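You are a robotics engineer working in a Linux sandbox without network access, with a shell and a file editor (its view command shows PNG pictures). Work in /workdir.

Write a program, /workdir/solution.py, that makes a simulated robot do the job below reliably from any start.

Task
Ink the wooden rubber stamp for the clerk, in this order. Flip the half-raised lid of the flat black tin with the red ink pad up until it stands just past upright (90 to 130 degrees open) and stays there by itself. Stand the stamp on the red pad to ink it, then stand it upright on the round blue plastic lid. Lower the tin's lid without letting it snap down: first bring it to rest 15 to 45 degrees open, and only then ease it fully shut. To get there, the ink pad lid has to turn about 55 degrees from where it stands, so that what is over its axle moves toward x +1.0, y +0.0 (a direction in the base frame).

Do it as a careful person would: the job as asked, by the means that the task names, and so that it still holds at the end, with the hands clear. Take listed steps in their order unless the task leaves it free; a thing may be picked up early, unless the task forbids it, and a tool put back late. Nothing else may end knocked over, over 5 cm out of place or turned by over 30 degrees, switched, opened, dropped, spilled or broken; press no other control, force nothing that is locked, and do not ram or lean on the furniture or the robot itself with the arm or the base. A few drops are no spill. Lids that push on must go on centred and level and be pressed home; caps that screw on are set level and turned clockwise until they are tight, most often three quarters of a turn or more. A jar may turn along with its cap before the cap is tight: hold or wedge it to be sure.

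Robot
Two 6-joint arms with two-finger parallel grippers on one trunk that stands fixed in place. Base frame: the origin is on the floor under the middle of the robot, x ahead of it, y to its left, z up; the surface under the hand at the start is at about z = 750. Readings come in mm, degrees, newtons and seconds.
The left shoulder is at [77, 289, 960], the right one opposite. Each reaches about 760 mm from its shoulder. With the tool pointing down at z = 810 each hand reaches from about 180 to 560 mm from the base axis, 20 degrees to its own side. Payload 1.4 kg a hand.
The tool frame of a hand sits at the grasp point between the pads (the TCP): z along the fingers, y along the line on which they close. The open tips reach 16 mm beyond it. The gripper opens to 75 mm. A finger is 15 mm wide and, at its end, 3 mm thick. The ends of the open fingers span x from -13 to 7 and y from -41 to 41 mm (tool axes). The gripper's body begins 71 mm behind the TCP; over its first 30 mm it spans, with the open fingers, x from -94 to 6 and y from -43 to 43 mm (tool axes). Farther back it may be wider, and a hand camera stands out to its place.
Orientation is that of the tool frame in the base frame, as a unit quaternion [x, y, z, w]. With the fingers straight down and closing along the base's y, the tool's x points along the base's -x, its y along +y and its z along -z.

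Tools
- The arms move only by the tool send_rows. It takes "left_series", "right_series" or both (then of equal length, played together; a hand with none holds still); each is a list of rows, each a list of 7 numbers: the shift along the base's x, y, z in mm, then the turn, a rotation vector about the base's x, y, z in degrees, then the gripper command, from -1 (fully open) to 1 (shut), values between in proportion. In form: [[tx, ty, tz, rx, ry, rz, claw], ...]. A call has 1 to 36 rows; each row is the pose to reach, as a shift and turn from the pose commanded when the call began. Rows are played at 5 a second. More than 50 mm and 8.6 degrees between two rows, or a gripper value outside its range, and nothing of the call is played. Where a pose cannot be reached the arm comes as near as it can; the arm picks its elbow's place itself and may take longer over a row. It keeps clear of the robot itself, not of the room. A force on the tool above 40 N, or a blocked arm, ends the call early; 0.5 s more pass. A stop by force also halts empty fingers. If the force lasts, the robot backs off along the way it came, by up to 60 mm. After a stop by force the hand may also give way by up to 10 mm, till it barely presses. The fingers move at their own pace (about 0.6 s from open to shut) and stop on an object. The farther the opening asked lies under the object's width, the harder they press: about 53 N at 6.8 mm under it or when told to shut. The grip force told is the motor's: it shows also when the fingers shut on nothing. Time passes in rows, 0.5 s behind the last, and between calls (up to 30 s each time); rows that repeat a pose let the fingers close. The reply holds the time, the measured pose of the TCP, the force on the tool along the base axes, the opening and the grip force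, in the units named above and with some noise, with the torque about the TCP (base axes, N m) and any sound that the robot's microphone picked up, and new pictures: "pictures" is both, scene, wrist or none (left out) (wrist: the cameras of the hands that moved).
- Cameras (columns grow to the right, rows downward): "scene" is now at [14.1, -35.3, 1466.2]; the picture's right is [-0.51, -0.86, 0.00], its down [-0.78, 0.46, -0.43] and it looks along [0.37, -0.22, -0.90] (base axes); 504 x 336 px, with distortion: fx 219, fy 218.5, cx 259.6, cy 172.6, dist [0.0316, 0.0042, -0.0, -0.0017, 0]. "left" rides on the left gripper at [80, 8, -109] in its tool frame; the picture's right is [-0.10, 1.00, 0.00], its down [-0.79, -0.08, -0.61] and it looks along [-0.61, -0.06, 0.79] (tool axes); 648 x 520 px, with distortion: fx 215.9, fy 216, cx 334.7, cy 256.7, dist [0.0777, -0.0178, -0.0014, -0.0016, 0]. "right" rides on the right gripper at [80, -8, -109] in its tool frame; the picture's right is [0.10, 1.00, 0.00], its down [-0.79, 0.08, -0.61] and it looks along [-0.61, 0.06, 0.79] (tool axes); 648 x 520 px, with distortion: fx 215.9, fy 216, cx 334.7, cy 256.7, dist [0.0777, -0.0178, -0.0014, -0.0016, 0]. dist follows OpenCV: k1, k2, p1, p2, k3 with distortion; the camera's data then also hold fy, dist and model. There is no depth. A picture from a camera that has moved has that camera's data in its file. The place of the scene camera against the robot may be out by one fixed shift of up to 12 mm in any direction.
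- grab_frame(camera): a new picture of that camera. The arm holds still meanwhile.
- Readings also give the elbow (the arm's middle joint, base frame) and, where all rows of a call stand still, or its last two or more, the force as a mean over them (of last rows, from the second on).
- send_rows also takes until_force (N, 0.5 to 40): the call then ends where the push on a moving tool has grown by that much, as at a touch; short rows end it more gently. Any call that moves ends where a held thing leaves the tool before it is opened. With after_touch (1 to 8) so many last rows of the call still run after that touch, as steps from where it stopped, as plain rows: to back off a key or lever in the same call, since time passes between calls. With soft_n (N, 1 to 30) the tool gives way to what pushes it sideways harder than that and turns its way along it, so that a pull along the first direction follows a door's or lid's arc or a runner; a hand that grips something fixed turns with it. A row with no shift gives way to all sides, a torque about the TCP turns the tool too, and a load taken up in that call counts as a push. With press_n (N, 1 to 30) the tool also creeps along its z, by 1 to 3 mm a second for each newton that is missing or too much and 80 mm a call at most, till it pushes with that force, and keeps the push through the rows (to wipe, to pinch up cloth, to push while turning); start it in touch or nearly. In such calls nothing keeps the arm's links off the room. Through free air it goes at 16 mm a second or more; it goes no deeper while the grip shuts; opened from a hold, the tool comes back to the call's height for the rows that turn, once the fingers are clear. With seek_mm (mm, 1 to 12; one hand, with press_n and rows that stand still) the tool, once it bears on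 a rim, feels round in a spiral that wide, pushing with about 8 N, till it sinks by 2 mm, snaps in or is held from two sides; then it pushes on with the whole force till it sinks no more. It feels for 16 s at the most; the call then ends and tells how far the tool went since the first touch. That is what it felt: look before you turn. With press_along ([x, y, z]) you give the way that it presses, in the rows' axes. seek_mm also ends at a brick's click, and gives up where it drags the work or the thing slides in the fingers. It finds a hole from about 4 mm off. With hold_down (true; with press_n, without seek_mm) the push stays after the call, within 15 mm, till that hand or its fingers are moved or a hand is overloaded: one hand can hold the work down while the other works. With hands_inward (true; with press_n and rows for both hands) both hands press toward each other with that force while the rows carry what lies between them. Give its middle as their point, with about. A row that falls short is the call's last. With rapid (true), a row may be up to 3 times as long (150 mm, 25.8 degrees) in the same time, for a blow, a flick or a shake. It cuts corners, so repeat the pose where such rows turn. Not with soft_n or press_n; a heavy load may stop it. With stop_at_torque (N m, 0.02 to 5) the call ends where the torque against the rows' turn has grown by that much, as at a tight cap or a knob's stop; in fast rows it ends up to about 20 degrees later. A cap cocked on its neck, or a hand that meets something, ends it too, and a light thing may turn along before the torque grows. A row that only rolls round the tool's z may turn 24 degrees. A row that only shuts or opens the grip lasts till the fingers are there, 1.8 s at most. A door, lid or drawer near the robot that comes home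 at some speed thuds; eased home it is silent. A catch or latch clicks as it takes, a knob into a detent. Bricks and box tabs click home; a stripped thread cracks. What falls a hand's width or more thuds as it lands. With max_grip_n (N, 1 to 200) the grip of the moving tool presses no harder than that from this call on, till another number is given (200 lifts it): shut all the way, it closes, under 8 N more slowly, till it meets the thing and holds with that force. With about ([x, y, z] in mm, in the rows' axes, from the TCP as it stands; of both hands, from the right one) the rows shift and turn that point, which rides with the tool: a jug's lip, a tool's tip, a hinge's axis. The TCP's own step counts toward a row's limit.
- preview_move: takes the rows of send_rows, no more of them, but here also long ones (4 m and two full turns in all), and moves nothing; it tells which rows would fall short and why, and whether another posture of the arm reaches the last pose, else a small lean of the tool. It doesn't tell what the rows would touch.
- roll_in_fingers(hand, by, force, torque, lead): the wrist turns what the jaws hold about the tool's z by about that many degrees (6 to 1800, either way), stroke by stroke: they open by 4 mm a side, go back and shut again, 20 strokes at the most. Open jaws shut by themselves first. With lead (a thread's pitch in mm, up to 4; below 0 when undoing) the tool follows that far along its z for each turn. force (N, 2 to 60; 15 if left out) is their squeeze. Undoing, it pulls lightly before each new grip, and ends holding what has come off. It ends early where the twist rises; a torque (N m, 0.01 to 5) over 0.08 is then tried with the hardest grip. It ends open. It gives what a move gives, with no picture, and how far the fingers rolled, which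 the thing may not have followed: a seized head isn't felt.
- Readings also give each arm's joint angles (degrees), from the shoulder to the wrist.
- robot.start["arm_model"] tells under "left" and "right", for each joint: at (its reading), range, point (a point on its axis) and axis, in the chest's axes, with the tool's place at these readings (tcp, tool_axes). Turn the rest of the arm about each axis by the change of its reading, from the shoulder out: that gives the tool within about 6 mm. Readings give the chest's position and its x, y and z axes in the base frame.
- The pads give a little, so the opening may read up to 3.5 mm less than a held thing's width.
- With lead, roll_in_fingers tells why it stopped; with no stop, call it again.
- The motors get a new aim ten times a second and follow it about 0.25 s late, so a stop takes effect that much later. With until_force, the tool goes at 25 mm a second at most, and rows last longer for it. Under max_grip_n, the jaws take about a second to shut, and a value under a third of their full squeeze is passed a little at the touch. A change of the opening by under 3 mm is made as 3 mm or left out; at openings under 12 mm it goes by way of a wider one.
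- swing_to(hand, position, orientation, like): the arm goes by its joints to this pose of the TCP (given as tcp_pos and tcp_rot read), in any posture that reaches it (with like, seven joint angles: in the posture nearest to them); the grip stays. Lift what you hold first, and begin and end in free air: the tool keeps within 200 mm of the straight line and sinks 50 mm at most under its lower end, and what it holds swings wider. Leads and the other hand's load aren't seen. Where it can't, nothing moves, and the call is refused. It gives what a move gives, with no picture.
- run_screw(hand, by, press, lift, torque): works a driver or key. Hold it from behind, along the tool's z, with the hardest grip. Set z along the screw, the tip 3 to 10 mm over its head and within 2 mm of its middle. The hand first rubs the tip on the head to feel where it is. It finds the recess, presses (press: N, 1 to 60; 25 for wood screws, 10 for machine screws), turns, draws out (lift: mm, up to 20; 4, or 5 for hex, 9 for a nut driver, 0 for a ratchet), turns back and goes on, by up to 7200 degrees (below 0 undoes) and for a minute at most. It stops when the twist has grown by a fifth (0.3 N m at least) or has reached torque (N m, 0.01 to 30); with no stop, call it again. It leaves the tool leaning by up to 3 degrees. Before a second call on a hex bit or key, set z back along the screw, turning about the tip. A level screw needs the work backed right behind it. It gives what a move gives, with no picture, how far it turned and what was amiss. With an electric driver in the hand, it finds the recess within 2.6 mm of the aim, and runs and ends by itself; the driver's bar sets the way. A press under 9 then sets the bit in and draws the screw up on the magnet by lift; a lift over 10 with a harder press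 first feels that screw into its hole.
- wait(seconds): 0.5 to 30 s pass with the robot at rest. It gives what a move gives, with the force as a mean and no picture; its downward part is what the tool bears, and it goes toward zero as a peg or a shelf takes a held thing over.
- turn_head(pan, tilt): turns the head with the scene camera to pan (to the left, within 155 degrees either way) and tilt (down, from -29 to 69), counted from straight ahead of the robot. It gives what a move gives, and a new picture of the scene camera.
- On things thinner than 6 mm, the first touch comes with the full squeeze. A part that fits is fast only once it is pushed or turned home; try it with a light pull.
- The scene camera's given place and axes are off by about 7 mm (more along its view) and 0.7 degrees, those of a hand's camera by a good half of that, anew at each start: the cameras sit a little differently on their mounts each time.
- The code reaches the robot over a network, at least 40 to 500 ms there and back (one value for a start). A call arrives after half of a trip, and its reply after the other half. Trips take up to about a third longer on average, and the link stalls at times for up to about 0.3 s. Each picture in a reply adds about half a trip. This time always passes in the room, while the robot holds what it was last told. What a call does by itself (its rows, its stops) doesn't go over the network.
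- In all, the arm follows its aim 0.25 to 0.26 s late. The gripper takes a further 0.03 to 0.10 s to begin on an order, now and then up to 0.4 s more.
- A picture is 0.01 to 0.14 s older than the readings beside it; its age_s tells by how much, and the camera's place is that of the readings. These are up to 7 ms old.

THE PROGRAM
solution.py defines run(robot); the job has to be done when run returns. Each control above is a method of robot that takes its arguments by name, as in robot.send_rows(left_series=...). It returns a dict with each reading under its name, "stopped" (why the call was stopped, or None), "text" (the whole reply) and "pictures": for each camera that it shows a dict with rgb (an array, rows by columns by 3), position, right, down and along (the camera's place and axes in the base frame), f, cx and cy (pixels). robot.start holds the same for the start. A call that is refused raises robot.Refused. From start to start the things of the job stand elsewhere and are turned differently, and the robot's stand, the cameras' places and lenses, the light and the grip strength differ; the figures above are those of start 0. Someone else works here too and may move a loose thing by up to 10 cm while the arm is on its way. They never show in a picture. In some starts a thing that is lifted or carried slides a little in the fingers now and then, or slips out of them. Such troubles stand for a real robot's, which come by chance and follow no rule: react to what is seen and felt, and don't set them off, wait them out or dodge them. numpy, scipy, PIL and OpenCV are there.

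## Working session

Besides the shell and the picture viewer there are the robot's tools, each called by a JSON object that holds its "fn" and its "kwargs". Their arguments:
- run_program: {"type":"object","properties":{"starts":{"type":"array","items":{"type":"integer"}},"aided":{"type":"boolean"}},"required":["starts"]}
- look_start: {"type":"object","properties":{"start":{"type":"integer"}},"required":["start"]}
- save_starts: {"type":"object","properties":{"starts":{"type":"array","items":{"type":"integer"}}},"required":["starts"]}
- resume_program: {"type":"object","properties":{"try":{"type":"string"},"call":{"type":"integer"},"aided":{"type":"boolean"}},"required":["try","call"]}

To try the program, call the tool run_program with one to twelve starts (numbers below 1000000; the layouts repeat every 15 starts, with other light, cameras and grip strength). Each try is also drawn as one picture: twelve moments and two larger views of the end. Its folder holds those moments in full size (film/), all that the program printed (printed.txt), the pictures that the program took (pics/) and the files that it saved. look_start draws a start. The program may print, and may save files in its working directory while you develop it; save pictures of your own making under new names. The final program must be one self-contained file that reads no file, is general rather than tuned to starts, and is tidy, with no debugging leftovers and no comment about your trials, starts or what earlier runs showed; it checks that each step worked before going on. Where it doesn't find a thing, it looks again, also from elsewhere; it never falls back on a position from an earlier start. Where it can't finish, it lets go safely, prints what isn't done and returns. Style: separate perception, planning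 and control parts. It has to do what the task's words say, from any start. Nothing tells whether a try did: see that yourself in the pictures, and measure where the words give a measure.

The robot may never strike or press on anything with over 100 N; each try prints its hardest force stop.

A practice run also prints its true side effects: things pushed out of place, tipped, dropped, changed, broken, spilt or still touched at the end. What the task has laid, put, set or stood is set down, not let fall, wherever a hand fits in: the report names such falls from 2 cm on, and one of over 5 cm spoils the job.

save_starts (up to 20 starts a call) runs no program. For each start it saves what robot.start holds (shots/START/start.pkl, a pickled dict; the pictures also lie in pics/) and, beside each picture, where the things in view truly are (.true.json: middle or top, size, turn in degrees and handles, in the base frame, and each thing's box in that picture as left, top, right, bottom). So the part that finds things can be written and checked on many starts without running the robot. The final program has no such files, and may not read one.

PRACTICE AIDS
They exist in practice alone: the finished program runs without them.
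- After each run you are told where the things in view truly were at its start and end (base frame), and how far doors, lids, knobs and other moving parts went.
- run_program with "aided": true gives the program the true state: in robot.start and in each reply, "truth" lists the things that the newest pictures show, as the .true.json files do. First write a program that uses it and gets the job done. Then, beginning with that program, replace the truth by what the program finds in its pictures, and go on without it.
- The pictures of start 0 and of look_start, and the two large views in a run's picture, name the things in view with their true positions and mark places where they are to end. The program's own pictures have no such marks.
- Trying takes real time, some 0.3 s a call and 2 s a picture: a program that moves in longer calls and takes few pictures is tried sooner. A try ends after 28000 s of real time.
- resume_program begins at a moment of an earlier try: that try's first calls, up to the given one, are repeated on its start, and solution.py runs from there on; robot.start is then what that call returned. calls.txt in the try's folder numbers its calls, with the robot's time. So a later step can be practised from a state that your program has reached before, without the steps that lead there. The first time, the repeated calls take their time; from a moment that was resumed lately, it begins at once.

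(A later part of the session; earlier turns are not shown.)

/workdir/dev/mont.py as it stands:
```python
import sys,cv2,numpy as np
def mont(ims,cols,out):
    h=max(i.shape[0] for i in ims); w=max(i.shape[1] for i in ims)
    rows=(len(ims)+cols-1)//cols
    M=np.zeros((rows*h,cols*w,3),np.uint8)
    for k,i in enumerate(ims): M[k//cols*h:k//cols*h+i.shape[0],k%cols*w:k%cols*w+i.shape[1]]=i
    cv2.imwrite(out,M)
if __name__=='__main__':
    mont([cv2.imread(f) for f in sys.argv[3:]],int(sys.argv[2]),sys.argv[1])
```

```bash
cd /workdir && cat src/c_planning.py
```

```text
# ======================================================================================
# Planning
# ======================================================================================

Push = namedtuple('Push', 'hand axes raising')
Grasp = namedtuple('Grasp', 'hand axes opening site')
Site = namedtuple('Site', 'name point yaw penalty')
Delivery = namedtuple('Delivery', 'path cost')

CAMERA = np.array([80.0, 0.0, -109.0])
GRIP_POINT = np.array([-3.0, 0.0, 0.0])


def finger_points(opening, steps=(10, 6, 2)):
    """Points along the fingers' edges, in the tool's frame."""
    points = []
    for side in (1, -1):
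        for index, count in enumerate(steps):
            near, far = np.array(finger_cut(index, side)), np.array(finger_cut(index + 1, side))
            points += [near + k / count * (far - near) + side * opening / 2 * Y_AXIS for k in range(count)]
    return np.concatenate(points)


def hand_balls(opening, held=None):
    """The hand and the stamp that it holds as balls: x, y, z, radius in the tool's frame."""
    points = finger_points(opening, (4, 3, 2))
    if held is not None:
        points = np.r_[points, put(held, np.stack(grid((-32, -16, 0, 16, 32), (-13, 13), (-63, -44)), -1))]
    body = [(x, y, -88, 22) for x in (-76, -44, -12) for y in (-42, 0, 42)]
    body += [(-44, 0, -130, 36), (-44, 0, -175, 38), (-44, 0, -225, 48), (-44, 0, -275, 48)]
    body += [(40, 0, -115, 24), (*CAMERA, 34)]
    return np.r_[np.c_[points, np.zeros(len(points))], body]


def box_gap(points, frame, low, high):
    local = (points - place_of(frame)) @ axes_of(frame)
    beyond = np.maximum(np.subtract(low, local), local - high)
    return length(np.maximum(beyond, 0)) + np.minimum(beyond.max(-1), 0)


def drum_gap(points, frame, radius, low, high):
    local = (points - place_of(frame)) @ axes_of(frame)
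    beyond = np.stack([length(local[..., :2]) - radius, np.maximum(low - local[..., 2], local[..., 2] - high)], -1)
    return length(np.maximum(beyond, 0)) + np.minimum(beyond.max(-1), 0)


def gaps(belief, points, skip=()):
    """How far points are from the table and from what is on it.

    Away from the things of the job the desk is taken to be cluttered."""
    found, area = {'table': points[..., 2] - belief.table}, list(belief.picked_at)
    if 'tin' in belief.known:
        found['tin'] = box_gap(points, belief.tin, (-37, -55, 0), (38, 55, PAD_HEIGHT))
        found['lid'] = box_gap(points, lid_pose(belief.tin, belief.lid_angle),
                               (-LID_LENGTH, -55, LID_INSIDE), (0, 55, LID_OUTSIDE))
        area += list(put(belief.tin, [(-150, 0, 0), (80, 0, 0)]))
    if 'blue' in belief.known:
        found['blue'] = drum_gap(points, belief.blue, BLUE_RADIUS, 0, BLUE_HEIGHT)
        area.append(place_of(belief.blue))
    if 'stamp' in belief.known and not belief.holder:
        found['block'] = box_gap(points, belief.stamp, (-32, -13, -KNOB_HEIGHT), (32, 13, -43))
        found['handle'] = drum_gap(points, belief.stamp, KNOB_RADIUS, -43, KNOB_RADIUS)
        area.append(place_of(belief.stamp))
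    found['clutter'] = found['table'] - 95
    if area:
        outwards = apply(turn_about(UP, np.arange(0, 360, 30)), X_AXIS).T
        bounds = (np.r_[area, np.array(area) - 150 * X_AXIS] @ outwards).max(0)
        found['clutter'] = np.maximum(found['clutter'], 115 - (points @ outwards - bounds).max(-1))
    return np.min([gap for name, gap in found.items() if name not in skip], 0)


class Planner:
    """Chooses poses and paths of a hand's tool, as it truly has to stand."""

    LEAST_ROOM, LEAST_GAP = 3.0, 3.5
    MOST_TWIST = 35.0
    CARRY_HEIGHT = 17.0

    def __init__(self, eyes):
        self.eyes, self.kinematics = eyes, eyes.kinematics

    @property
    def belief(self):
        return self.eyes.belief

    def room(self, hand, tools):
        return self.kinematics[hand].room(self.kinematics[hand].inverse(self.eyes.read_tool(hand, tools)))

    def gap(self, tools, balls, skip=()):
        return (gaps(self.belief, put(tools, balls[:, :3]), skip) - balls[:, 3]).min(-1)

    def cost(self, hand, paths, balls, skip=()):
        """Per path: grows towards joint limits and obstacles, and is endless at them."""
        room = self.room(hand, paths).min(-1)
        gap = np.zeros(room.shape)
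        reached = room > self.LEAST_ROOM
        if reached.any():
            gap[reached] = self.gap(paths[reached], balls, skip).min(-1)
        fine = reached & (gap > self.LEAST_GAP)
        return np.where(fine, 60 / np.clip(room, 1, 25) + 120 / np.clip(gap, 1, 30), np.inf)

    def bearing(self, hand, point):
        return heading(point - self.kinematics[hand].points[0])

    # Free moves and views

    def rest(self, hand):
        """Drawn in beside the work, high over the table."""
        base = self.kinematics[hand].points[0]
        return pose((base[0] + 190, base[1] + 40 * np.sign(base[1]), self.belief.table + 250), tool_axes(0, 0))

    def route(self, hand, start, end, opening):
        """A path by the joints, over the lowest arch that keeps clear."""
        arm, balls, ends = self.kinematics[hand], hand_balls(opening), np.array([start, end])
        limits = np.c_[arm.limits[:, 0] + 2, arm.limits[:, 1] - 2]
        limits[2, 0] = 20
        best = None
        for lift in (0, 30, 60, 100, 150):
            tops = shifted(ends, np.maximum(place_of(ends)[:, 2].min() + lift - place_of(ends)[:, 2], lift / 2)[:, None] * UP)
            stops = np.clip(arm.inverse(self.eyes.read_tool(hand, np.array([start, *tops, end]))), *limits.T)
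            angles = np.concatenate([np.linspace(a, b, count) for a, b, count in zip(stops, stops[1:], (5, 24, 5))])
            path = self.eyes.true_tool(hand, arm.forward(angles)[0])
            path[0], path[-1] = start, end
            gap = self.gap(path, balls)
            wanted = np.min([gap[i] + 0.25 * length(place_of(path) - place_of(path[i])) for i in (0, -1)], 0)
            lack = (np.minimum(wanted, 35) - gap).max()
            if best is None or lack < best[0]:
                best = lack, path
            if lack < 2:
                break
        return best[1]

    def view(self, point, hands, used=()):
        """A hand and a pose that show a point from above, away from the poses used before."""
        swing, lean, far = grid(range(-45, 46, 15), range(0, 46, 15), (200, 240, 290, 350))
        sight, options = apply(turn_about(Y_AXIS, -18), UP), []
        for hand in hands:
            axes = tool_axes(self.bearing(hand, point) + swing, lean)
            tools = pose(point - apply(axes, CAMERA + far[:, None] * sight), axes)
            cost = self.cost(hand, tools[:, None], hand_balls(FULL_OPENING)) + far / 40 + abs(lean - 10) / 15 + abs(swing) / 30
            cost += length(point - self.kinematics[hand].points[0]) / 100
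            cost[(place_of(tools)[:, 2] < self.belief.table + 130) | (place_of(tools)[:, 0] < 190)] = np.inf
            for other in used:
                cost += 20 * (length(put(tools, [CAMERA]) - put(other, [CAMERA]))[:, 0] < 90)
            options.append((cost.min(), hand, tools[cost.argmin()]))
        cost, hand, tool = min(options, key=lambda option: option[0])
        return (hand, tool) if np.isfinite(cost) else None

    def lookouts(self, near=None):
        """Points spread over the table within reach, the nearest to a place first."""
        points = np.stack(grid((330, 480, 620), range(-300, 301, 150), [self.belief.table]), -1)
        return points[np.argsort(length(points - (points.mean(0) if near is None else near)))]

    # The lid

    def touching(self, axes, angles, raising):
        """Poses in the tin's frame at which the shut fingers hold the lid at these angles.

        The back of the fingers raises the lid by its edge; their tips lower it by its top."""
        spot, radius = ((-16.0, 0, 2.5), LID_LENGTH) if raising else ((5.0, 0, 14.5), 58.0)
        axes, fingers = axes[..., None, :, :], finger_points(0, (12, 8))
        arc = angles + np.zeros(axes.shape[:-2])
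        for _ in range(4):
            tools = pose(HINGE + apply(turn_about(Y_AXIS, arc), -radius * X_AXIS) - apply(axes, np.array(spot)), axes)
            x, _, z = np.moveaxis(put(tools, fingers) - HINGE, -1, 0)
            reach = np.hypot(x, z)
            face = np.where(reach < LID_LENGTH - 3, LID_OUTSIDE - 1.5, LID_INSIDE) if raising else LID_OUTSIDE
            forced = np.degrees(np.arctan2(z, -x) - np.arcsin(face / reach))
            forced = np.where(reach < LID_LENGTH + 1, forced, np.nan)
            arc = arc + angles - (np.nanmax if raising else np.nanmin)(forced, -1)
        return tools

    def stroke(self, axes, start, end, raising, steps=16):
        """The path of a push: over the lid, beside it, along its arc, beside it again, over it."""
        arc = self.touching(axes, np.linspace(start, end, steps), raising)
        sides = []
        for angle, tool in ((start, arc[..., 0, :, :]), (end, arc[..., -1, :, :])):
            beside = shifted(tool, -22 * X_AXIS if raising else 17 * apply(turn_about(Y_AXIS, angle), UP))
            sides.append(np.stack([beside, shifted(beside, (-15, 0, 45) if raising else (0, 0, 38))], -3))
        return self.belief.tin @ np.concatenate([sides[0][..., ::-1, :, :], arc, sides[1]], -3)

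    def push(self, end):
        """The hand and its axes in the tin's frame for turning the lid to an angle."""
        start = self.belief.lid_angle
        raising = end > start
        leans, liked = (range(35, 66, 5), 45) if raising else (range(0, 51, 5), 12)
        bearing, lean = grid(range(-50, 51, 10), leans)
        axes = tool_axes(bearing, lean)
        paths = self.stroke(axes, start, end, raising, 5)
        costs = {hand: self.cost(hand, paths, hand_balls(0), ('lid', 'tin')) + abs(lean - liked) / 3
                 + (bearing / 18) ** 2 + length(place_of(self.belief.tin) - self.kinematics[hand].points[0]) / 100
                 for hand in HANDS}
        hand = min(HANDS, key=lambda hand: costs[hand].min())
        if not np.isfinite(costs[hand].min()):
            raise Trouble('no hand gets at the lid')
        return Push(hand, axes[costs[hand].argmin()], raising)

    # The stamp

    def site(self, name):
        """Where the stamp is to stand on the tin's pad or on the blue lid, and its heading there."""
        if name == 'tin':
            return Site(name, place_of(self.belief.tin) + PAD_HEIGHT * UP, self.belief['tin'][2] + 90, 0.0)
        return Site(name, place_of(self.belief.blue) + BLUE_HEIGHT * UP, None, 0.0)

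    def halts(self, goal):
        """Free spots on the table between the things, for changing the grasp on the way to a goal."""
        corners = np.array([place_of(self.belief.tin), place_of(self.belief.blue)])
        points = corners.mean(0) + np.stack(grid(*[range(-80, 81, 40)] * 2, [0]), -1)
        points = points[gaps(self.belief, points + 10 * UP, ('table', 'block', 'handle')) > 45]
        return [Site('table', point, goal.yaw, 40 + length(point - goal.point) / 20) for point in points]

    def twist_cost(self, site, yaw):
        """For a stamp that isn't lengthwise on the pad; far off, it has to be stood anew."""
        twist = 0 * yaw if site.yaw is None else abs(wrap(yaw - site.yaw, 180))
        return (twist / 9) ** 2 * (twist < self.MOST_TWIST - 5) + (25 + twist / 3) * (twist >= self.MOST_TWIST - 5)

    @staticmethod
    def approach(tools):
        """Straight paths down onto these poses of a grasp."""
        return line(shifted(tools, 70 * unit(UP - axes_of(tools)[..., 2])), tools, 3)

    def grasp(self, goal):
        """A grasp of the standing stamp's knob with which it can be stood on the goal, or nearer to it."""
        for sites in ([goal], self.halts(goal)):
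            rated = []
            for cost, grasp in sorted(self._grasps(sites), key=lambda option: option[0])[:12]:
                tool = self.gripping(grasp)
                held = inv(tool) @ self.belief.stamp
                delivery = self.delivery(grasp, self.hovering(tool, held), held)
                if delivery:
                    rated.append((cost + delivery.cost, grasp))
                if len(rated) == 3:
                    break
            if rated:
                return min(rated, key=lambda option: option[0])[1]
        raise Trouble('no hand gets at the stamp')

    def _grasps(self, sites):
        """For each hand and lean, the grasp that suits both ends of the move best, with its cost."""
        bearings, leans = np.arange(-110, 111, 10.0), np.arange(0, 66, 5.0)
        axes = tool_axes(*np.meshgrid(bearings, leans, indexing='ij'))
        turns = (bearings - bearings[:, None])[..., None]
        yaws = heading(axes_of(self.belief.stamp)[:, 0]) + turns

        def costs(hand, knob, opening, skip):
            tools = pose(knob - apply(axes, GRIP_POINT), axes)
            paths = np.concatenate([self.approach(tools), shifted(tools, 32 * UP)[..., None, :, :]], -3)
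            aside = abs(wrap(bearings - self.bearing(hand, knob)))[:, None]
            return self.cost(hand, paths, hand_balls(opening), skip) + abs(leans - 20) / 15 + aside / 30

        for hand in HANDS:
            best = [(np.inf, None)] * len(leans)
            for opening, penalty in ((56, 0), (43, 4)):
                picks = costs(hand, place_of(self.belief.stamp), opening, ['handle']) + penalty
                for site in sites if np.isfinite(picks.min()) else []:
                    places = costs(hand, site.point + KNOB_HEIGHT * UP, opening, ['handle', 'block']) + site.penalty
                    total = (picks[:, None] + places + self.twist_cost(site, yaws) + abs(turns) / 60).min(1)
                    for lean, first in enumerate(total.argmin(0)):
                        if total[first, lean] < best[lean][0]:
                            best[lean] = total[first, lean], Grasp(hand, axes[first, lean], opening, site)
            yield from (option for option in best if option[1])

    def gripping(self, grasp):
        return pose(place_of(self.belief.stamp) - grasp.axes @ GRIP_POINT, grasp.axes)

    @staticmethod
    def standing(site, axes, held):
        """Poses of the holding tool with the stamp upright on a site, tilted the least from these axes."""
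        up = apply(axes, axes_of(held)[:, 2])
        axes = turn(unit(np.cross(up, UP)) * np.degrees(np.arccos(np.clip(up[..., 2:], -1, 1)))) @ axes
        return pose(site.point + KNOB_HEIGHT * UP - apply(axes, place_of(held)), axes)

    def hovering(self, tool, held):
        """The holding tool at the height for carrying the stamp."""
        lowest = put(tool @ held, SOLE)[:, 2].min()
        return shifted(tool, (self.belief.table + PAD_HEIGHT + self.CARRY_HEIGHT - lowest) * UP)

    def delivery(self, grasp, tool, held):
        """How to bring the held stamp over the grasp's site, or None."""
        hand, site, turns = grasp.hand, grasp.site, np.arange(-150, 151, 5.0)
        tools = self.standing(site, turn_about(UP, turns) @ axes_of(tool), held)
        paths = np.concatenate([self.approach(tools), shifted(tools, 22 * UP)[:, None]], 1)
        cost = self.cost(hand, paths, hand_balls(grasp.opening), ('block', 'handle')) + abs(turns) / 60
        cost += self.twist_cost(site, heading(axes_of(tools @ held)[..., 0]))
        cost += abs(wrap(heading(axes_of(tools)[..., 1]) - 90 - self.bearing(hand, site.point))) / 30
        return self._carry(hand, tool, self.hovering(tools[cost.argmin()], held), held) if np.isfinite(cost.min()) else None

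    def _carry(self, hand, start, end, held):
        """A short way for the held stamp, round the lid rather than over it."""
        ring = apply(turn_about(UP, np.arange(0, 360, 45)), X_AXIS)
        away, before = np.r_[[0 * UP], 40 * ring, 80 * ring], np.r_[[0 * UP], 105 * ring]
        away, before = np.repeat(away, len(before), 0), np.tile(before, (len(away), 1))
        balls, none = hand_balls(2 * KNOB_RADIUS, held), 0 * away
        for lift in (none, none + 85 * UP):
            stops = [shifted(start, by) for by in (none, lift, lift + away)]
            stops += [shifted(end, by) for by in (lift + before, lift, none)]
            paths = np.concatenate([line(a, b, steps) for a, b, steps in zip(stops, stops[1:], (1, 4, 14, 5, 1))], 1)
            places = place_of(paths)
            cost = self.cost(hand, paths, balls, ('block', 'handle')) + length(np.diff(places, axis=1)).sum(1) / 30
            if np.isfinite(cost.min()):
                midway = (length(places - place_of(start)) > 30) & (length(places - place_of(end)) > 30)
                beside = self.gap(paths, balls, ('table', 'tin', 'blue', 'block', 'handle'))
                cost += 250 / beside.clip(1).min(1, where=midway, initial=35) + lift.max() / 8
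                return Delivery(paths[cost.argmin()], cost.min())
        return None
```

```bash
cd /workdir && cat src/d_control.py src/e_job.py dev/debug.py
```

```text
# ======================================================================================
# Control
# ======================================================================================

# Paces: mm and degrees per row.
BRISK, CAREFUL, SLOW = (28.0, 6.0), (13.0, 4.0), (3.5, 1.5)


def read_pose(reading, hand):
    return pose(reading[hand + '_tcp_pos'], Rotation.from_quat(reading[hand + '_tcp_rot']).as_matrix())


class Arm:
    """Moves one hand.

    Each soft joint trails its command by its sag and, against the way it turns, by its friction.
    Both are added to the command, and learnt from where the moves end."""

    MOST_ROWS = 36

    def __init__(self, robot, hand, eyes):
        self.robot, self.hand, self.eyes = robot, hand, eyes
        self.kinematics = eyes.kinematics[hand]
        self._note(robot.start)
        self.aim, self.claw = self.read, self._claw(self.opening)
        self.friction = np.array([0.15, 0.6, 0.3, 0.3, 0.15, 0.15])
        self.sag, self.way = np.zeros(6), np.zeros(6)

    @property
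    def tool(self):
        """Where the tool truly is."""
        return self.eyes.true_tool(self.hand, self.read)

    def follow(self, path, pace):
        """Goes through poses, starting and ending gently."""
        reads = np.concatenate([[self.read], self.eyes.read_tool(self.hand, np.asarray(path))])
        steps = difference(reads[1:], reads[:-1])
        passed = np.r_[0, np.cumsum(np.maximum(length(steps[:, :3]) / pace[0], length(steps[:, 3:]) / pace[1]) + 1e-6)]
        speeds = np.r_[0.3, 0.7, np.ones(int(passed[-1])), 0.6, 0.3, 0.1]
        marks = np.interp(np.cumsum(speeds) / speeds.sum() * passed[-1], passed, np.arange(len(passed)))
        leg = np.minimum(marks.astype(int), len(steps) - 1)
        self._play(self._aims(nudged(reads[leg], (marks - leg)[:, None] * steps[leg])))
        miss = np.clip(self.kinematics.inverse(reads[-1]) - self.kinematics.inverse(self.read), -0.6, 0.6)
        self.sag = np.clip(self.sag + 0.4 * miss, -2.5, 2.5)
        self.friction = np.clip(self.friction + 0.3 * miss * self.way, 0, 1.5)

    def settle(self, target, within=2.0, rounds=5):
        """Goes on correcting until the tool is at the target."""
        for _ in range(rounds):
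            miss = difference(target, self.tool)
            if length(miss[:3]) < within and length(miss[3:]) < 0.7 * within:
                return
            self.follow([target], SLOW)
        if length(place_of(target) - place_of(self.tool)) > within + 6:
            raise Trouble('the hand is held back')

    def go(self, target, pace, within=2.0):
        self.follow([target], pace)
        self.settle(target, within)

    def touch_down(self, expected, per_row):
        """Creeps straight down until something bears the tool, about as far down as expected."""
        start, sunk, stride = self.read, [0.0], 2.5
        rows = np.linspace(0, stride, int(np.ceil(stride / per_row)) + 1)[1:, None]
        while True:
            sent = stride * (len(sunk) - 1)
            self._play(self._aims(shifted(start, -(sent + rows) * UP), shifted(start, -sent * UP)))
            sunk.append((place_of(start) - place_of(self.read))[2])
            behind = sent + stride - sunk[-1]
            if len(sunk) > 2 and sunk[-1] - sunk[-3] < 0.6 * stride and (sunk[-1] > expected - 2.5 or behind > 14):
                return
            if sunk[-1] > expected + 14 or behind > 25:
                raise Trouble('nothing firm was felt under the hand')

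    def grip(self, opening):
        """Sets the fingers, with the arm slack so that it neither pushes nor drifts."""
        self.claw, self.way = self._claw(opening), np.zeros(6)
        self._play(self._aims(np.array([self.read] * 3)))

    def pause(self, seconds):
        self._note(self.robot.wait(seconds=seconds))

    def picture(self):
        return Picture(self.robot.grab_frame(camera=self.hand)['pictures'][self.hand], self.hand, self.opening)

    @staticmethod
    def _claw(opening):
        return float(np.clip(1 - 2 * opening / FULL_OPENING, -1, 1))

    def _note(self, reading):
        self.read, self.opening = read_pose(reading, self.hand), reading[self.hand + '_grip_width']

    def _aims(self, reads, start=None):
        """The commands that take the reading through these poses."""
        angles = self.kinematics.inverse(np.concatenate([[self.read if start is None else start], reads]))
        leads = []
        for step in np.diff(angles, axis=0):
            self.way = np.clip(self.way + step / 0.12, -1, 1)
            leads.append(self.sag + self.friction * self.way)
        return nudged(reads, apply(self.kinematics.jacobian(angles[1:]), np.array(leads)))

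    def _play(self, aims):
        for part in np.array_split(aims, -(-len(aims) // self.MOST_ROWS)):
            rows = np.c_[difference(part, self.aim), np.full(len(part), self.claw)]
            try:
                reply = self.robot.send_rows(**{self.hand + '_series': rows.tolist()}, pictures='none')
            except self.robot.Refused as refusal:
                raise Trouble(f'a move was refused: {refusal}') from refusal
            self._note(reply)
            self.aim = part[-1]
            if reply['stopped']:
                self.aim = self._aims(self.read[None])[0]
                raise Trouble(f"a move was stopped: {reply['stopped']}")


# ======================================================================================
# The job
# ======================================================================================

NAMES = {'tin': 'tin', 'blue': 'blue lid', 'stamp': 'stamp'}


class Job:
    """The steps of the task. Each is tried until a picture shows that it is done."""

    TRIES = 6

    def __init__(self, robot):
        start = robot.start
        reads = {hand: read_pose(start, hand) for hand in HANDS}
        self.eyes = Eyes(start, {hand: Kinematics(start, hand) for hand in HANDS}, reads, TABLE_HEIGHT)
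        self.plan = Planner(self.eyes)
        self.arms = {hand: Arm(robot, hand, self.eyes) for hand in HANDS}
        self.arm = None
        self.way_out = None
        for hand in HANDS:
            self.eyes.see(Picture(start['pictures'][hand], hand, self.arms[hand].opening), self.unknown())

    @property
    def belief(self):
        return self.eyes.belief

    def run(self):
        steps = [('find the tin, the stamp and the blue lid', self.survey),
                 ('open the lid', lambda: self.set_lid(106, 96, 122)),
                 ('stand the stamp on the pad', lambda: self.stand_stamp('tin')),
                 ('stand the stamp on the blue lid', lambda: self.stand_stamp('blue')),
                 ('lower the lid part way', lambda: self.set_lid(31, 18.5, 41.5)),
                 ('shut the lid', self.shut_lid)]
        for index, (_, step) in enumerate(steps):
            if not self.attempt(step):
                print('Not done:', '; '.join(name for name, _ in steps[index:]))
                break
        else:
            print('Done.')
        self.attempt(self.clear_hands)

    def attempt(self, step):
        """Repeats a step until it tells that its aim is reached, getting free after any trouble."""
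        for _ in range(self.TRIES):
            try:
                if step():
                    return True
            except Trouble as trouble:
                print('Trouble:', trouble)
                self.get_free()
        return False

    # Moving about

    def use(self, hand):
        """Makes this the working hand; the other one is drawn in."""
        if self.arm is not self.arms[hand]:
            self.arm = self.arms['left' if hand == 'right' else 'right']
            self.travel(self.plan.rest(self.arm.hand))
            self.arm = self.arms[hand]

    def travel(self, target):
        self.arm.follow(self.plan.route(self.arm.hand, self.arm.tool, target, self.arm.opening), BRISK)

    def get_free(self):
        pass

    def clear_hands(self):
        for self.arm in self.arms.values():
            self.travel(self.plan.rest(self.arm.hand))
        return True

    # Looking

    def unknown(self):
        return set(THINGS) - self.belief.known

    def place(self, thing):
        return place_of(getattr(self.belief, thing))

    def look(self, *wanted):
        return self.eyes.see(self.arm.picture(), self.unknown() | set(wanted))

    def inspect(self, thing):
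        """Sees a thing from above: where it is believed to be, else all over the table."""
        known, used = thing in self.belief.known, []
        points = [self.place(thing)] * 3 + list(self.plan.lookouts(self.place(thing))) if known else self.plan.lookouts()
        for point in points:
            view = self.plan.view(point, HANDS, used)
            if view:
                used.append(view[1])
                self.use(view[0])
                self.travel(view[1])
                if thing in self.look(thing):
                    return
        raise Trouble(f'the {NAMES[thing]} is nowhere to be seen')

    def confirm(self, thing):
        if thing not in self.look(thing):
            self.inspect(thing)

    def still_there(self, thing):
        """Looks again, and tells whether a thing is where it was."""
        before = self.place(thing)
        if thing not in self.look(thing):
            raise Trouble(f'the {NAMES[thing]} is out of sight')
        return length(self.place(thing) - before) < 15

    def survey(self):
        for thing in ('stamp', 'blue', 'tin'):
            if thing != 'blue' or thing not in self.belief.known:
                self.inspect(thing)
        return True

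    # The lid

    def set_lid(self, angle, lowest, highest):
        """Brings the lid to rest, by itself, between two angles."""
        if not lowest < self.belief.lid_angle < highest:
            self.turn_lid(angle)
        self.arm.pause(1.5)
        self.confirm('tin')
        return lowest < self.belief.lid_angle < highest

    def shut_lid(self):
        self.turn_lid(0)
        self.confirm('tin')
        return self.belief.lid_angle < 3

    def turn_lid(self, angle):
        for _ in range(self.TRIES):
            push = self.plan.push(angle)
            self.use(push.hand)
            self.arm.grip(0)
            self.travel(self.plan.stroke(push.axes, self.belief.lid_angle, angle, push.raising)[0])
            if self.still_there('tin'):
                break
        path = self.plan.stroke(push.axes, self.belief.lid_angle, angle, push.raising)
        self.arm.settle(path[0], 3)
        self.arm.go(path[1], CAREFUL, 2)
        if not self.still_there('tin'):
            raise Trouble('the tin has been moved')
        path = self.plan.stroke(push.axes, self.belief.lid_angle, angle, push.raising)
        self.arm.settle(path[1], 2)
        try:
            if angle:
                self.arm.follow(path[2:-2], SLOW)
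            else:
                heights = place_of(path)[:, 2] - place_of(path[-3])[2]
                self.arm.follow(path[2:-2][heights[2:-2] > 7], SLOW)
                self.arm.touch_down(place_of(self.arm.tool)[2] - place_of(path[-3])[2], 0.1)
        finally:
            self.belief.expect_lid(angle)
        self.arm.follow(path[-2:], CAREFUL)

    # The stamp

    def stands_on(self, site):
        """Whether the stamp stands upright, with its whole sole on the site."""
        sole = put(self.belief.stamp, SOLE)
        if abs(sole[:, 2] - site.point[2]).max() > 4:
            return False
        if site.name == 'tin':
            return (abs(put(inv(self.belief.tin), sole)[:, :2]) < (30, 49)).all()
        return (length(sole - site.point) < BLUE_RADIUS - 8).all()

    def stand_stamp(self, name):
        if not self.stands_on(self.plan.site(name)):
            grasp = self.pick_stamp(name)
            self.put_stamp(grasp)
        self.arm.pause(1.0)
        self.confirm('stamp')
        return self.stands_on(self.plan.site(name))

    def pick_stamp(self, goal):
        for _ in range(self.TRIES):
            grasp = self.plan.grasp(self.plan.site(goal))
            self.use(grasp.hand)
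            self.arm.grip(grasp.opening)
            self.travel(self.plan.approach(self.plan.gripping(grasp))[0])
            if self.still_there('stamp'):
                break
        path = self.plan.approach(self.plan.gripping(grasp))
        self.arm.settle(path[0], 3)
        self.arm.follow(path[1:], CAREFUL)
        self.arm.settle(path[-1], 2.5)
        if not self.still_there('stamp'):
            raise Trouble('the stamp has been moved')
        self.arm.settle(self.plan.gripping(grasp), 2)
        self.arm.grip(0)
        self.arm.pause(0.5)
        if not self.holds_stamp():
            raise Trouble('the fingers missed the knob')
        held = inv(self.arm.tool) @ self.belief.stamp
        self.belief.set_stamp(shifted(held, -place_of(held)[1] * Y_AXIS), (1.5, 0.5, 1.5, 1.5, 2, 2), self.arm.hand)
        self.arm.go(self.plan.hovering(self.arm.tool, self.belief.stamp), SLOW, 3)
        self.check_hold()
        return grasp

    def holds_stamp(self):
        return abs(self.arm.opening - 2 * KNOB_RADIUS) < 8

    def check_hold(self, *wanted):
        """Sees how the stamp sits in the fingers now."""
        self.belief.fade('stamp', 1.0, (2, 0.3, 2, 1.5, 4, 2))
        seen = self.look(*wanted)
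        if not self.holds_stamp() or 'stamp' not in seen:
            raise Trouble('the stamp is not where it was in the fingers')
        return seen

    def put_stamp(self, grasp):
        site = grasp.site
        for _ in range(self.TRIES):
            site = self.plan.site(site.name) if site.name in THINGS else site
            delivery = self.plan.delivery(grasp._replace(site=site), self.arm.tool, self.belief.stamp)
            if not delivery:
                raise Trouble('there is no way to carry the stamp there')
            self.arm.follow(delivery.path, CAREFUL)
            self.arm.settle(delivery.path[-1], 3)
            seen = self.check_hold(site.name)
            if site.name not in THINGS or site.name in seen and length(self.plan.site(site.name).point - site.point) < 12:
                break
        site = self.plan.site(site.name) if site.name in THINGS else site
        target = self.plan.standing(site, axes_of(delivery.path[-1]), self.belief.stamp)
        self.arm.go(shifted(target, 6 * UP), SLOW)
        self.arm.touch_down(place_of(self.arm.tool)[2] - place_of(target)[2], 0.7)
        stamp = self.arm.tool @ self.belief.stamp
        self.arm.grip(grasp.opening)
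        self.belief.set_stamp(pose((*place_of(stamp)[:2], site.point[2] + KNOB_HEIGHT), turn(heading(axes_of(stamp)[:, 0]) * UP)),
                              (3, 3, 1.5, 1, 1, 4))
        self.arm.follow(self.plan.approach(self.arm.tool)[::-1], CAREFUL)


def run(robot):
    Job(robot).run()


# ---------------- development logging ----------------
import pickle as _pickle, time as _time, traceback as _tb, sys as _sys
np.set_printoptions(precision=1, suppress=True, linewidth=200)
_LOG = open('trace.txt', 'w'); _CALLS = []; _N = [0]
def _p(*a):
    print(*a, file=_LOG, flush=True)
_print = print
def print(*a, **k):
    _print(*a, **k)
    if 'file' not in k: _print('>>', *a, file=_LOG, flush=True)
class _Spy:
    def __init__(s, robot): s._r = robot; s.start = robot.start; s.Refused = robot.Refused; s.truth = None; s.last = robot.start
    def __getattr__(s, name):
        f = getattr(s._r, name)
        def call(**kw):
            r = f(**kw); _N[0] += 1
            _CALLS.append((name, kw, r))
            if 'left_tcp_pos' in r: s.last = r
            if r.get('truth'): s.truth = {t['name']: t for t in r['truth']}
            odd = [l for l in r['text'].split('\n') if not l.startswith(('time_s', 'left', 'right', 'chest', 'head'))]
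            if name != 'grab_frame' and odd: _p('   !!', _N[0], name, odd)
            return r
        return call
def _wrap(cls, name, after):
    f = getattr(cls, name)
    def g(self, *a, **k):
        t0 = _time.process_time()
        out = f(self, *a, **k); after(self, a, out, _time.process_time() - t0); return out
    setattr(cls, name, g)
def _bl(axes):
    z = axes[:, 2]; return f'b{heading(axes[:, 1]) - 90:.0f} l{np.degrees(np.arccos(-z[2])):.0f}'
def _arm(tag):
    def after(s, a, out, dt):
        r = s.robot.last; tgt = None
        if tag == 'follow': tgt = np.asarray(a[0])[-1]
        if tag == 'settle': tgt = a[0]
        _p(f'[{_N[0]}] {r["time_s"]:.0f}s', s.hand, tag, place_of(s.tool), _bl(axes_of(s.tool)), '' if tgt is None else f'miss {difference(tgt, s.tool)[:3]}',
           'fr', (s.friction * 100).astype(int)[1:4], 'sag', (s.sag * 100).astype(int)[1:4], 'Fz', r[s.hand + '_ft_force'][2], 'w', s.opening)
    return after
for _n in ('follow', 'touch_down', 'grip'): _wrap(Arm, _n, _arm(_n))
_FITS = []; _SPY = []
_wrap(Eyes, '_take', lambda s, a, out, dt: _FITS.append('-' if a[0] is None else f'{a[0].share:.2f}/{a[0].count}/{a[0].surprise:.0f}' + ('' if out else 'X')))
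_SEES = []
def _see(s, a, out, dt):
    b = s.belief; st = b.stamp; T = _SPY[0].truth if _SPY else None
    _SEES.append((_N[0], s.picture.hand, s.picture.opening, b.copy()))
    w = s.true_tool(s.picture.hand, s.read) @ st if b.holder == s.picture.hand else st
    _p(f'[{_N[0]}] SEE {s.picture.hand} {dt:.1f}s', sorted(out), _FITS, 'tab', round(b.table, 1), 'tin', b['tin'], f'+-{b.spread("tin")[3]:.1f}', 'blue', b['blue'], 'stamp', b.holder, place_of(w),
       f'yaw {heading(w[:3, 0]):.0f} tilt {np.degrees(np.arccos(min(1, w[2, 2]))):.1f}', place_of(st) if b.holder else '')
    _FITS.clear()
    if T: _p('        TRUE', {k[:9]: (v.get('now') if 'lid' in k and 'ink' in k else (v['centre'], v.get('yaw'), v.get('tilt'))) for k, v in T.items() if k in ('ink pad', 'ink pad lid', 'tub lid', 'rubber stamp')})
_wrap(Eyes, 'see', _see)
_wrap(Planner, 'push', lambda s, a, out, dt: _p(f'PUSH {dt:.1f}s', a, out.hand, _bl(out.axes)))
_wrap(Planner, 'grasp', lambda s, a, out, dt: _p(f'GRASP {dt:.1f}s', out.hand, _bl(out.axes), out.opening, out.site.name))
def run(robot):
    spy = _Spy(robot); _SPY.append(spy)
    try:
        Job(spy).run()
    except Exception:
        print(_tb.format_exc())
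    finally:
        _pickle.dump((robot.start, _CALLS, [(n, h, o, b.__dict__) for n, h, o, b in _SEES]), open('log.pkl', 'wb'))
```

```bash
cd /workdir && cat dev/t3.py dev/ov.py dev/tr.sh dev/t1.py dev/lib.py; ls runs; cat shots/0/pics/*right*.true.json | head -c 2500
```

```text
exec(open('/workdir/dev/lib.py').read())
import json
def bl(axes): return f'b{wrap(heading(axes[:, 1]) - 90):.0f} l{np.degrees(np.arccos(min(1,-axes[2,2]))):.0f}'
def layout(s):
    T={}
    for f in glob.glob(f'shots/{s}/pics/*.true.json'):
        for t in json.load(open(f))['things']: T[t['name']]=t
    return T
def setup(s,move=None):
    st=pickle.load(open(f'shots/{s}/start.pkl','rb')); T=layout(s)
    eyes=Eyes(st,{h:Kinematics(st,h) for h in HANDS},{h:rtool(st,h) for h in HANDS},750); b=eyes.belief
    b.reset('tin',(*T['ink pad']['centre'][:2],0,55),1); b.reset('blue',T['tub lid']['centre'][:2],1)
    if 'rubber stamp' not in T: return None
    b.set_stamp(pose((*T['rubber stamp']['centre'][:2],750+63),turn(T['rubber stamp']['yaw']*UP)),1)
    return Planner(eyes)
def dry(P):
    b=P.belief; out=[]
    def push(a):
        p=P.push(a); path=P.stroke(p.axes,b.lid_angle,a,p.raising)
        out.append(f'lid{a} {p.hand[0]} {bl(p.axes)} r{P.room(p.hand,path).min():.0f} g{P.gap(path,hand_balls(0),("lid","tin")).min():.0f}'); b.values[b.slots['tin'][3]]=a
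    def move(name):
        for k in range(4):
            g=P.grasp(P.site(name)); t=P.gripping(g); gp=P.gap(P.approach(t),hand_balls(g.opening),['handle']).min(); r=P.room(g.hand,t)
            b.set_stamp(inv(t)@b.stamp,1,g.hand); t=P.hovering(t,b.stamp)
            path=P.delivery(g,t,b.stamp).path; ax=axes_of(path[-1]); e=P.standing(g.site,ax,b.stamp)
            s=e@b.stamp; tw=wrap(heading(s[:3,0])-b['tin'][2]-90,180)
            out.append(f'{g.site.name} {g.hand[0]} {bl(g.axes)} o{g.opening} r{r:.0f} g{gp:.0f} -> {bl(ax)} tw{tw:.0f} r{P.room(g.hand,path).min():.0f} g{P.gap(path[5:-5],hand_balls(30,b.stamp),("table","tin","blue")).min():.0f} z{place_of(path)[:,2].max()-place_of(t)[2]:.0f}')
            b.set_stamp(s,1)
            if g.site.name==name and (name=='blue' or abs(tw)<40): return
        raise Trouble('loop')
    try: push(106); move('tin'); move('blue'); push(30); push(0)
    except Trouble as e: out.append('TROUBLE '+str(e))
    return out
if __name__=='__main__':
  for s in range(15):
    P=setup(s)
    if P is None: print(s,'no stamp'); continue
    t0=time.time(); b=P.belief; print(s,b['tin'][:2],place_of(b.stamp)[:2],round(heading(b.stamp[:3,0])),' | '.join(dry(P)),f'{time.time()-t0:.1f}s')
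exec(open('/workdir/dev/lib.py').read())
def load(run):
    st,calls,sees=pickle.load(open(f'runs/{run}/log.pkl','rb'))
    eyes=Eyes(st,{h:Kinematics(st,h) for h in HANDS},{h:rtool(st,h) for h in HANDS},750)
    return st,calls,sees,eyes
def restore(st,calls,eyes,see):
    n,h,o,d=see; b=Belief(750); b.__dict__.update(d); eyes.belief=b.copy()
    data=(calls[n-1][2] if n else st)['pictures'][h]
    eyes.picture=Picture(data,h,o); eyes.read=eyes.picture.read_camera@inv(eyes.mounts[h]); eyes.basis=eyes.kinematics[h].error_basis(eyes.read)
    return data
if __name__=='__main__':
    ims=[]; z=int(sys.argv[1]); thing=sys.argv[2]; W=int(sys.argv[3])
    for a in sys.argv[4:]:
        run,ns=a.split(':'); st,calls,sees,eyes=load(run)
        for n in map(int,ns.split(',')):
            see=[s for s in sees if s[0]==n][-1]; data=restore(st,calls,eyes,see)
            im=overlay(eyes,data['rgb'],z)
            if thing!='all':
                o=eyes._outline(eyes.belief,thing); c=((o.pixels.min(0)+o.pixels.max(0))/2*z).astype(int) if o else np.array([324*z,260*z])
                x=np.clip(c[0]-W//2,0,im.shape[1]-W); y=np.clip(c[1]-W//2,0,im.shape[0]-W); im=im[y:y+W,x:x+W]
            im=im.copy(); cv2.putText(im,f'{run}:{n}',(4,16),0,0.5,(0,255,255),1); ims.append(im)
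    mont(ims,min(len(ims),max(1,1950//ims[0].shape[1])),'view/m.png')
#!/bin/sh
sed -e "s/'ink pad l'/lid/; s/'rubber st'/st/; s/'ink pad'/tin/; s/'tub lid'/blue/; s/\.0\([],)]\)/\1/g; s/  */ /g; s/'//g" runs/$1/trace.txt | cut -c1-215
exec(open('/workdir/dev/lib.py').read())
for s in [int(a) for a in sys.argv[1:]]:
    L=pickle.load(open(f'runs/004_start{s}/log.pkl','rb')); st=L[0][1]; tr=truth(st)
    K={h:Kinematics(st,h) for h in HANDS}
    eyes=Eyes(st,K,{h:rtool(st,h) for h in HANDS},750)
    log=[]; f0=eyes._take
    def tk(fit):
        log.append('-' if fit is None else f'{fit.share:.2f}/{fit.count}/{fit.surprise:.0f}'); return f0(fit)
    eyes._take=tk
    pics=[(h,st['pictures'][h],75,st) for h in ('right','left')]
    for t,r in L:
        if t=='pic': h=list(r['pictures'])[0]; pics.append((h,r['pictures'][h],last[h+'_grip_width'],last))
        elif 'left_tcp_pos' in r: last=r
    for i,(h,p,w,r) in enumerate(pics):
        t0=time.time(); log.clear(); q=K[h].inverse(rtool(r,h)); qe=np.abs(q-np.array(r[h+'_joint angles'])[[0,1,3,4,5,6]]).max()
        seen=eyes.see(Picture(p,h,w),{'tin','blue','stamp'}-eyes.belief.known); b=eyes.belief
        tin=np.array(tr['ink pad']['centre'][:2]); rel=lambda P:(put(inv(b.tin),[P])[0,:2])
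        if i<4 or i%5==0 or len(seen)<2: print(i,h,f'{time.time()-t0:.1f}s qe {qe:.1f}',sorted(seen),log,'tin',b['tin']-[*tin,0,54.9],round(b.table,1),'blue',rel(place_of(b.blue))-(tr['tub lid']['centre'][:2]-tin),'stamp',rel(place_of(b.stamp))-(tr['rubber stamp']['centre'][:2]-tin),np.round(wrap(heading(axes_of(b.stamp)[:,0])-b['tin'][2]-tr['rubber stamp']['yaw']),1))
    print(b['left','arm'],b['right','arm'],b['left','mount'],b['right','mount'])
import sys,pickle,time,glob,numpy as np,cv2
np.set_printoptions(precision=1,suppress=True,linewidth=170)
for f in sorted(glob.glob('/workdir/src/*.py')): exec(compile(open(f).read(),f,'exec'))
sys.path.insert(0,'/workdir/dev')
from mont import mont
def rtool(r,h): return pose(r[h+'_tcp_pos'],Rotation.from_quat(r[h+'_tcp_rot']).as_matrix())
def truth(r): return {t['name']:t for t in r.get('truth') or []}
def overlay(eyes,rgb,z=2,things=('tin','blue','stamp')):
    im=cv2.resize((255*(rgb[:,:,::-1]/255.)**0.75).astype(np.uint8),None,fx=z,fy=z,interpolation=cv2.INTER_CUBIC)
    for th in things:
        o=eyes._outline(eyes.belief,th)
        if o is None: continue
        off,cl=eyes.picture.edges(o,np.zeros(2),3); g=cl&(np.abs(off)<1.6*o.slack)
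        for p,k in zip(o.pixels,g): cv2.circle(im,tuple(((p+0.5)*z*16-8).astype(int)),14,(0,255,0) if k else (0,0,255),-1,cv2.LINE_AA,4)
    return im
002_start0
003_start0
004_start0
004_start11
004_start3
004_start5
004_start6
005_start0
006_start0
007_start0
008_start14
008_start4
008_start5
{"time_s": 0.0, "things": [{"name": "ink pad lid", "centre": [441.0, 50.0, 796.0], "handles": [[419.0, 50.0, 825.0]], "moves": "turns", "axis": [0.0, 1.0, 0.0], "pivot": [457.0, 50.0, 762.0], "now": 54.9, "shut_open": [0.0, 180.0], "box": [412, 259, 494, 269]}, {"name": "rubber stamp", "centre": [574.0, -168.0, 789.0], "size": [64.0, 30.0, 78.0], "yaw": -83.0, "tilt": 0, "foot_top_z": [750.0, 828.0], "box": [300, 292, 332, 329]}, {"name": "ink pad", "centre": [420.0, 50.0, 757.0], "size": [110.0, 72.0, 14.0], "yaw": -90.0, "tilt": 0, "foot_top_z": [750.0, 764.0], "box": [404, 220, 480, 260]}, {"name": "tub lid", "centre": [350.0, -150.0, 755.0], "size": [113.0, 112.0, 11.0], "yaw": -90.0, "tilt": 0, "foot_top_z": [750.0, 761.0], "box": [290, 159, 363, 232]}, {"name": "stiff large envelope", "centre": [522.0, 300.0, 820.0], "size": [209.0, 306.0, 1.0], "yaw": -82.0, "tilt": 0, "foot_top_z": [819.0, 821.0], "box": [490, 236, 675, 357]}, {"name": "stiff large envelope", "centre": [524.0, 300.0, 821.0], "size": [209.0, 306.0, 1.0], "yaw": -82.0, "tilt": 0, "foot_top_z": [821.0, 822.0], "box": [485, 245, 580, 364]}, {"name": "stiff large envelope", "centre": [523.0, 305.0, 824.0], "size": [209.0, 306.0, 1.0], "yaw": -82.0, "tilt": 0, "foot_top_z": [823.0, 825.0], "box": [489, 239, 678, 366]}, {"name": "large envelope", "centre": [523.0, 307.0, 826.0], "corners": [[691.0, 229.0, 826.0], [656.0, 435.0, 826.0], [355.0, 384.0, 826.0], [389.0, 178.0, 826.0]], "top_z": 827.0, "own_corners":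 [[355.0, 384.0, 826.0], [389.0, 178.0, 826.0], [691.0, 229.0, 826.0], [656.0, 435.0, 826.0]], "lies_open": 1.0, "box": [492, 240, 678, 367]}, {"name": "stiff large envelope", "centre": [521.0, 306.0, 823.0], "size": [209.0, 306.0, 1.0], "yaw": -82.0, "tilt": 0, "foot_top_z": [822.0, 824.0], "box": [489, 236, 678, 366]}, {"name": "stiff large envelope", "centre": [520.0, 304.0, 819.0], "size": [209.0, 306.0, 1.0], "yaw": -82.0, "tilt": 0, "foot_top_z": [818.0, 820.0], "box": [556, 235, 678, 247]}, {"name": "stiff large envelope", "centre": [521.0, 302.0, 817.0], "size": [209.0, 306.0, 1.0], "yaw": -82.0, "tilt": 0, "foot_top_z": [816.0, 818.0], "box": [487, 239, 645, 361]}, {"name": "stiff large envelope", "centre": [521.0, 302.0, 816.0], "size": [209.0, 306.0, 1.0], "yaw": -82.0, "tilt": 0, "foot_top_z": [815.0, 817.0], "box": [485, 234, 678, 362]}, {"name": "large envelope", "centre": [529.0, 305.0, 827.0], "corners": [[697.0, 227.0, 829.0], [663.0, 433.0, 826.0], [361.0, 383.0, 
```

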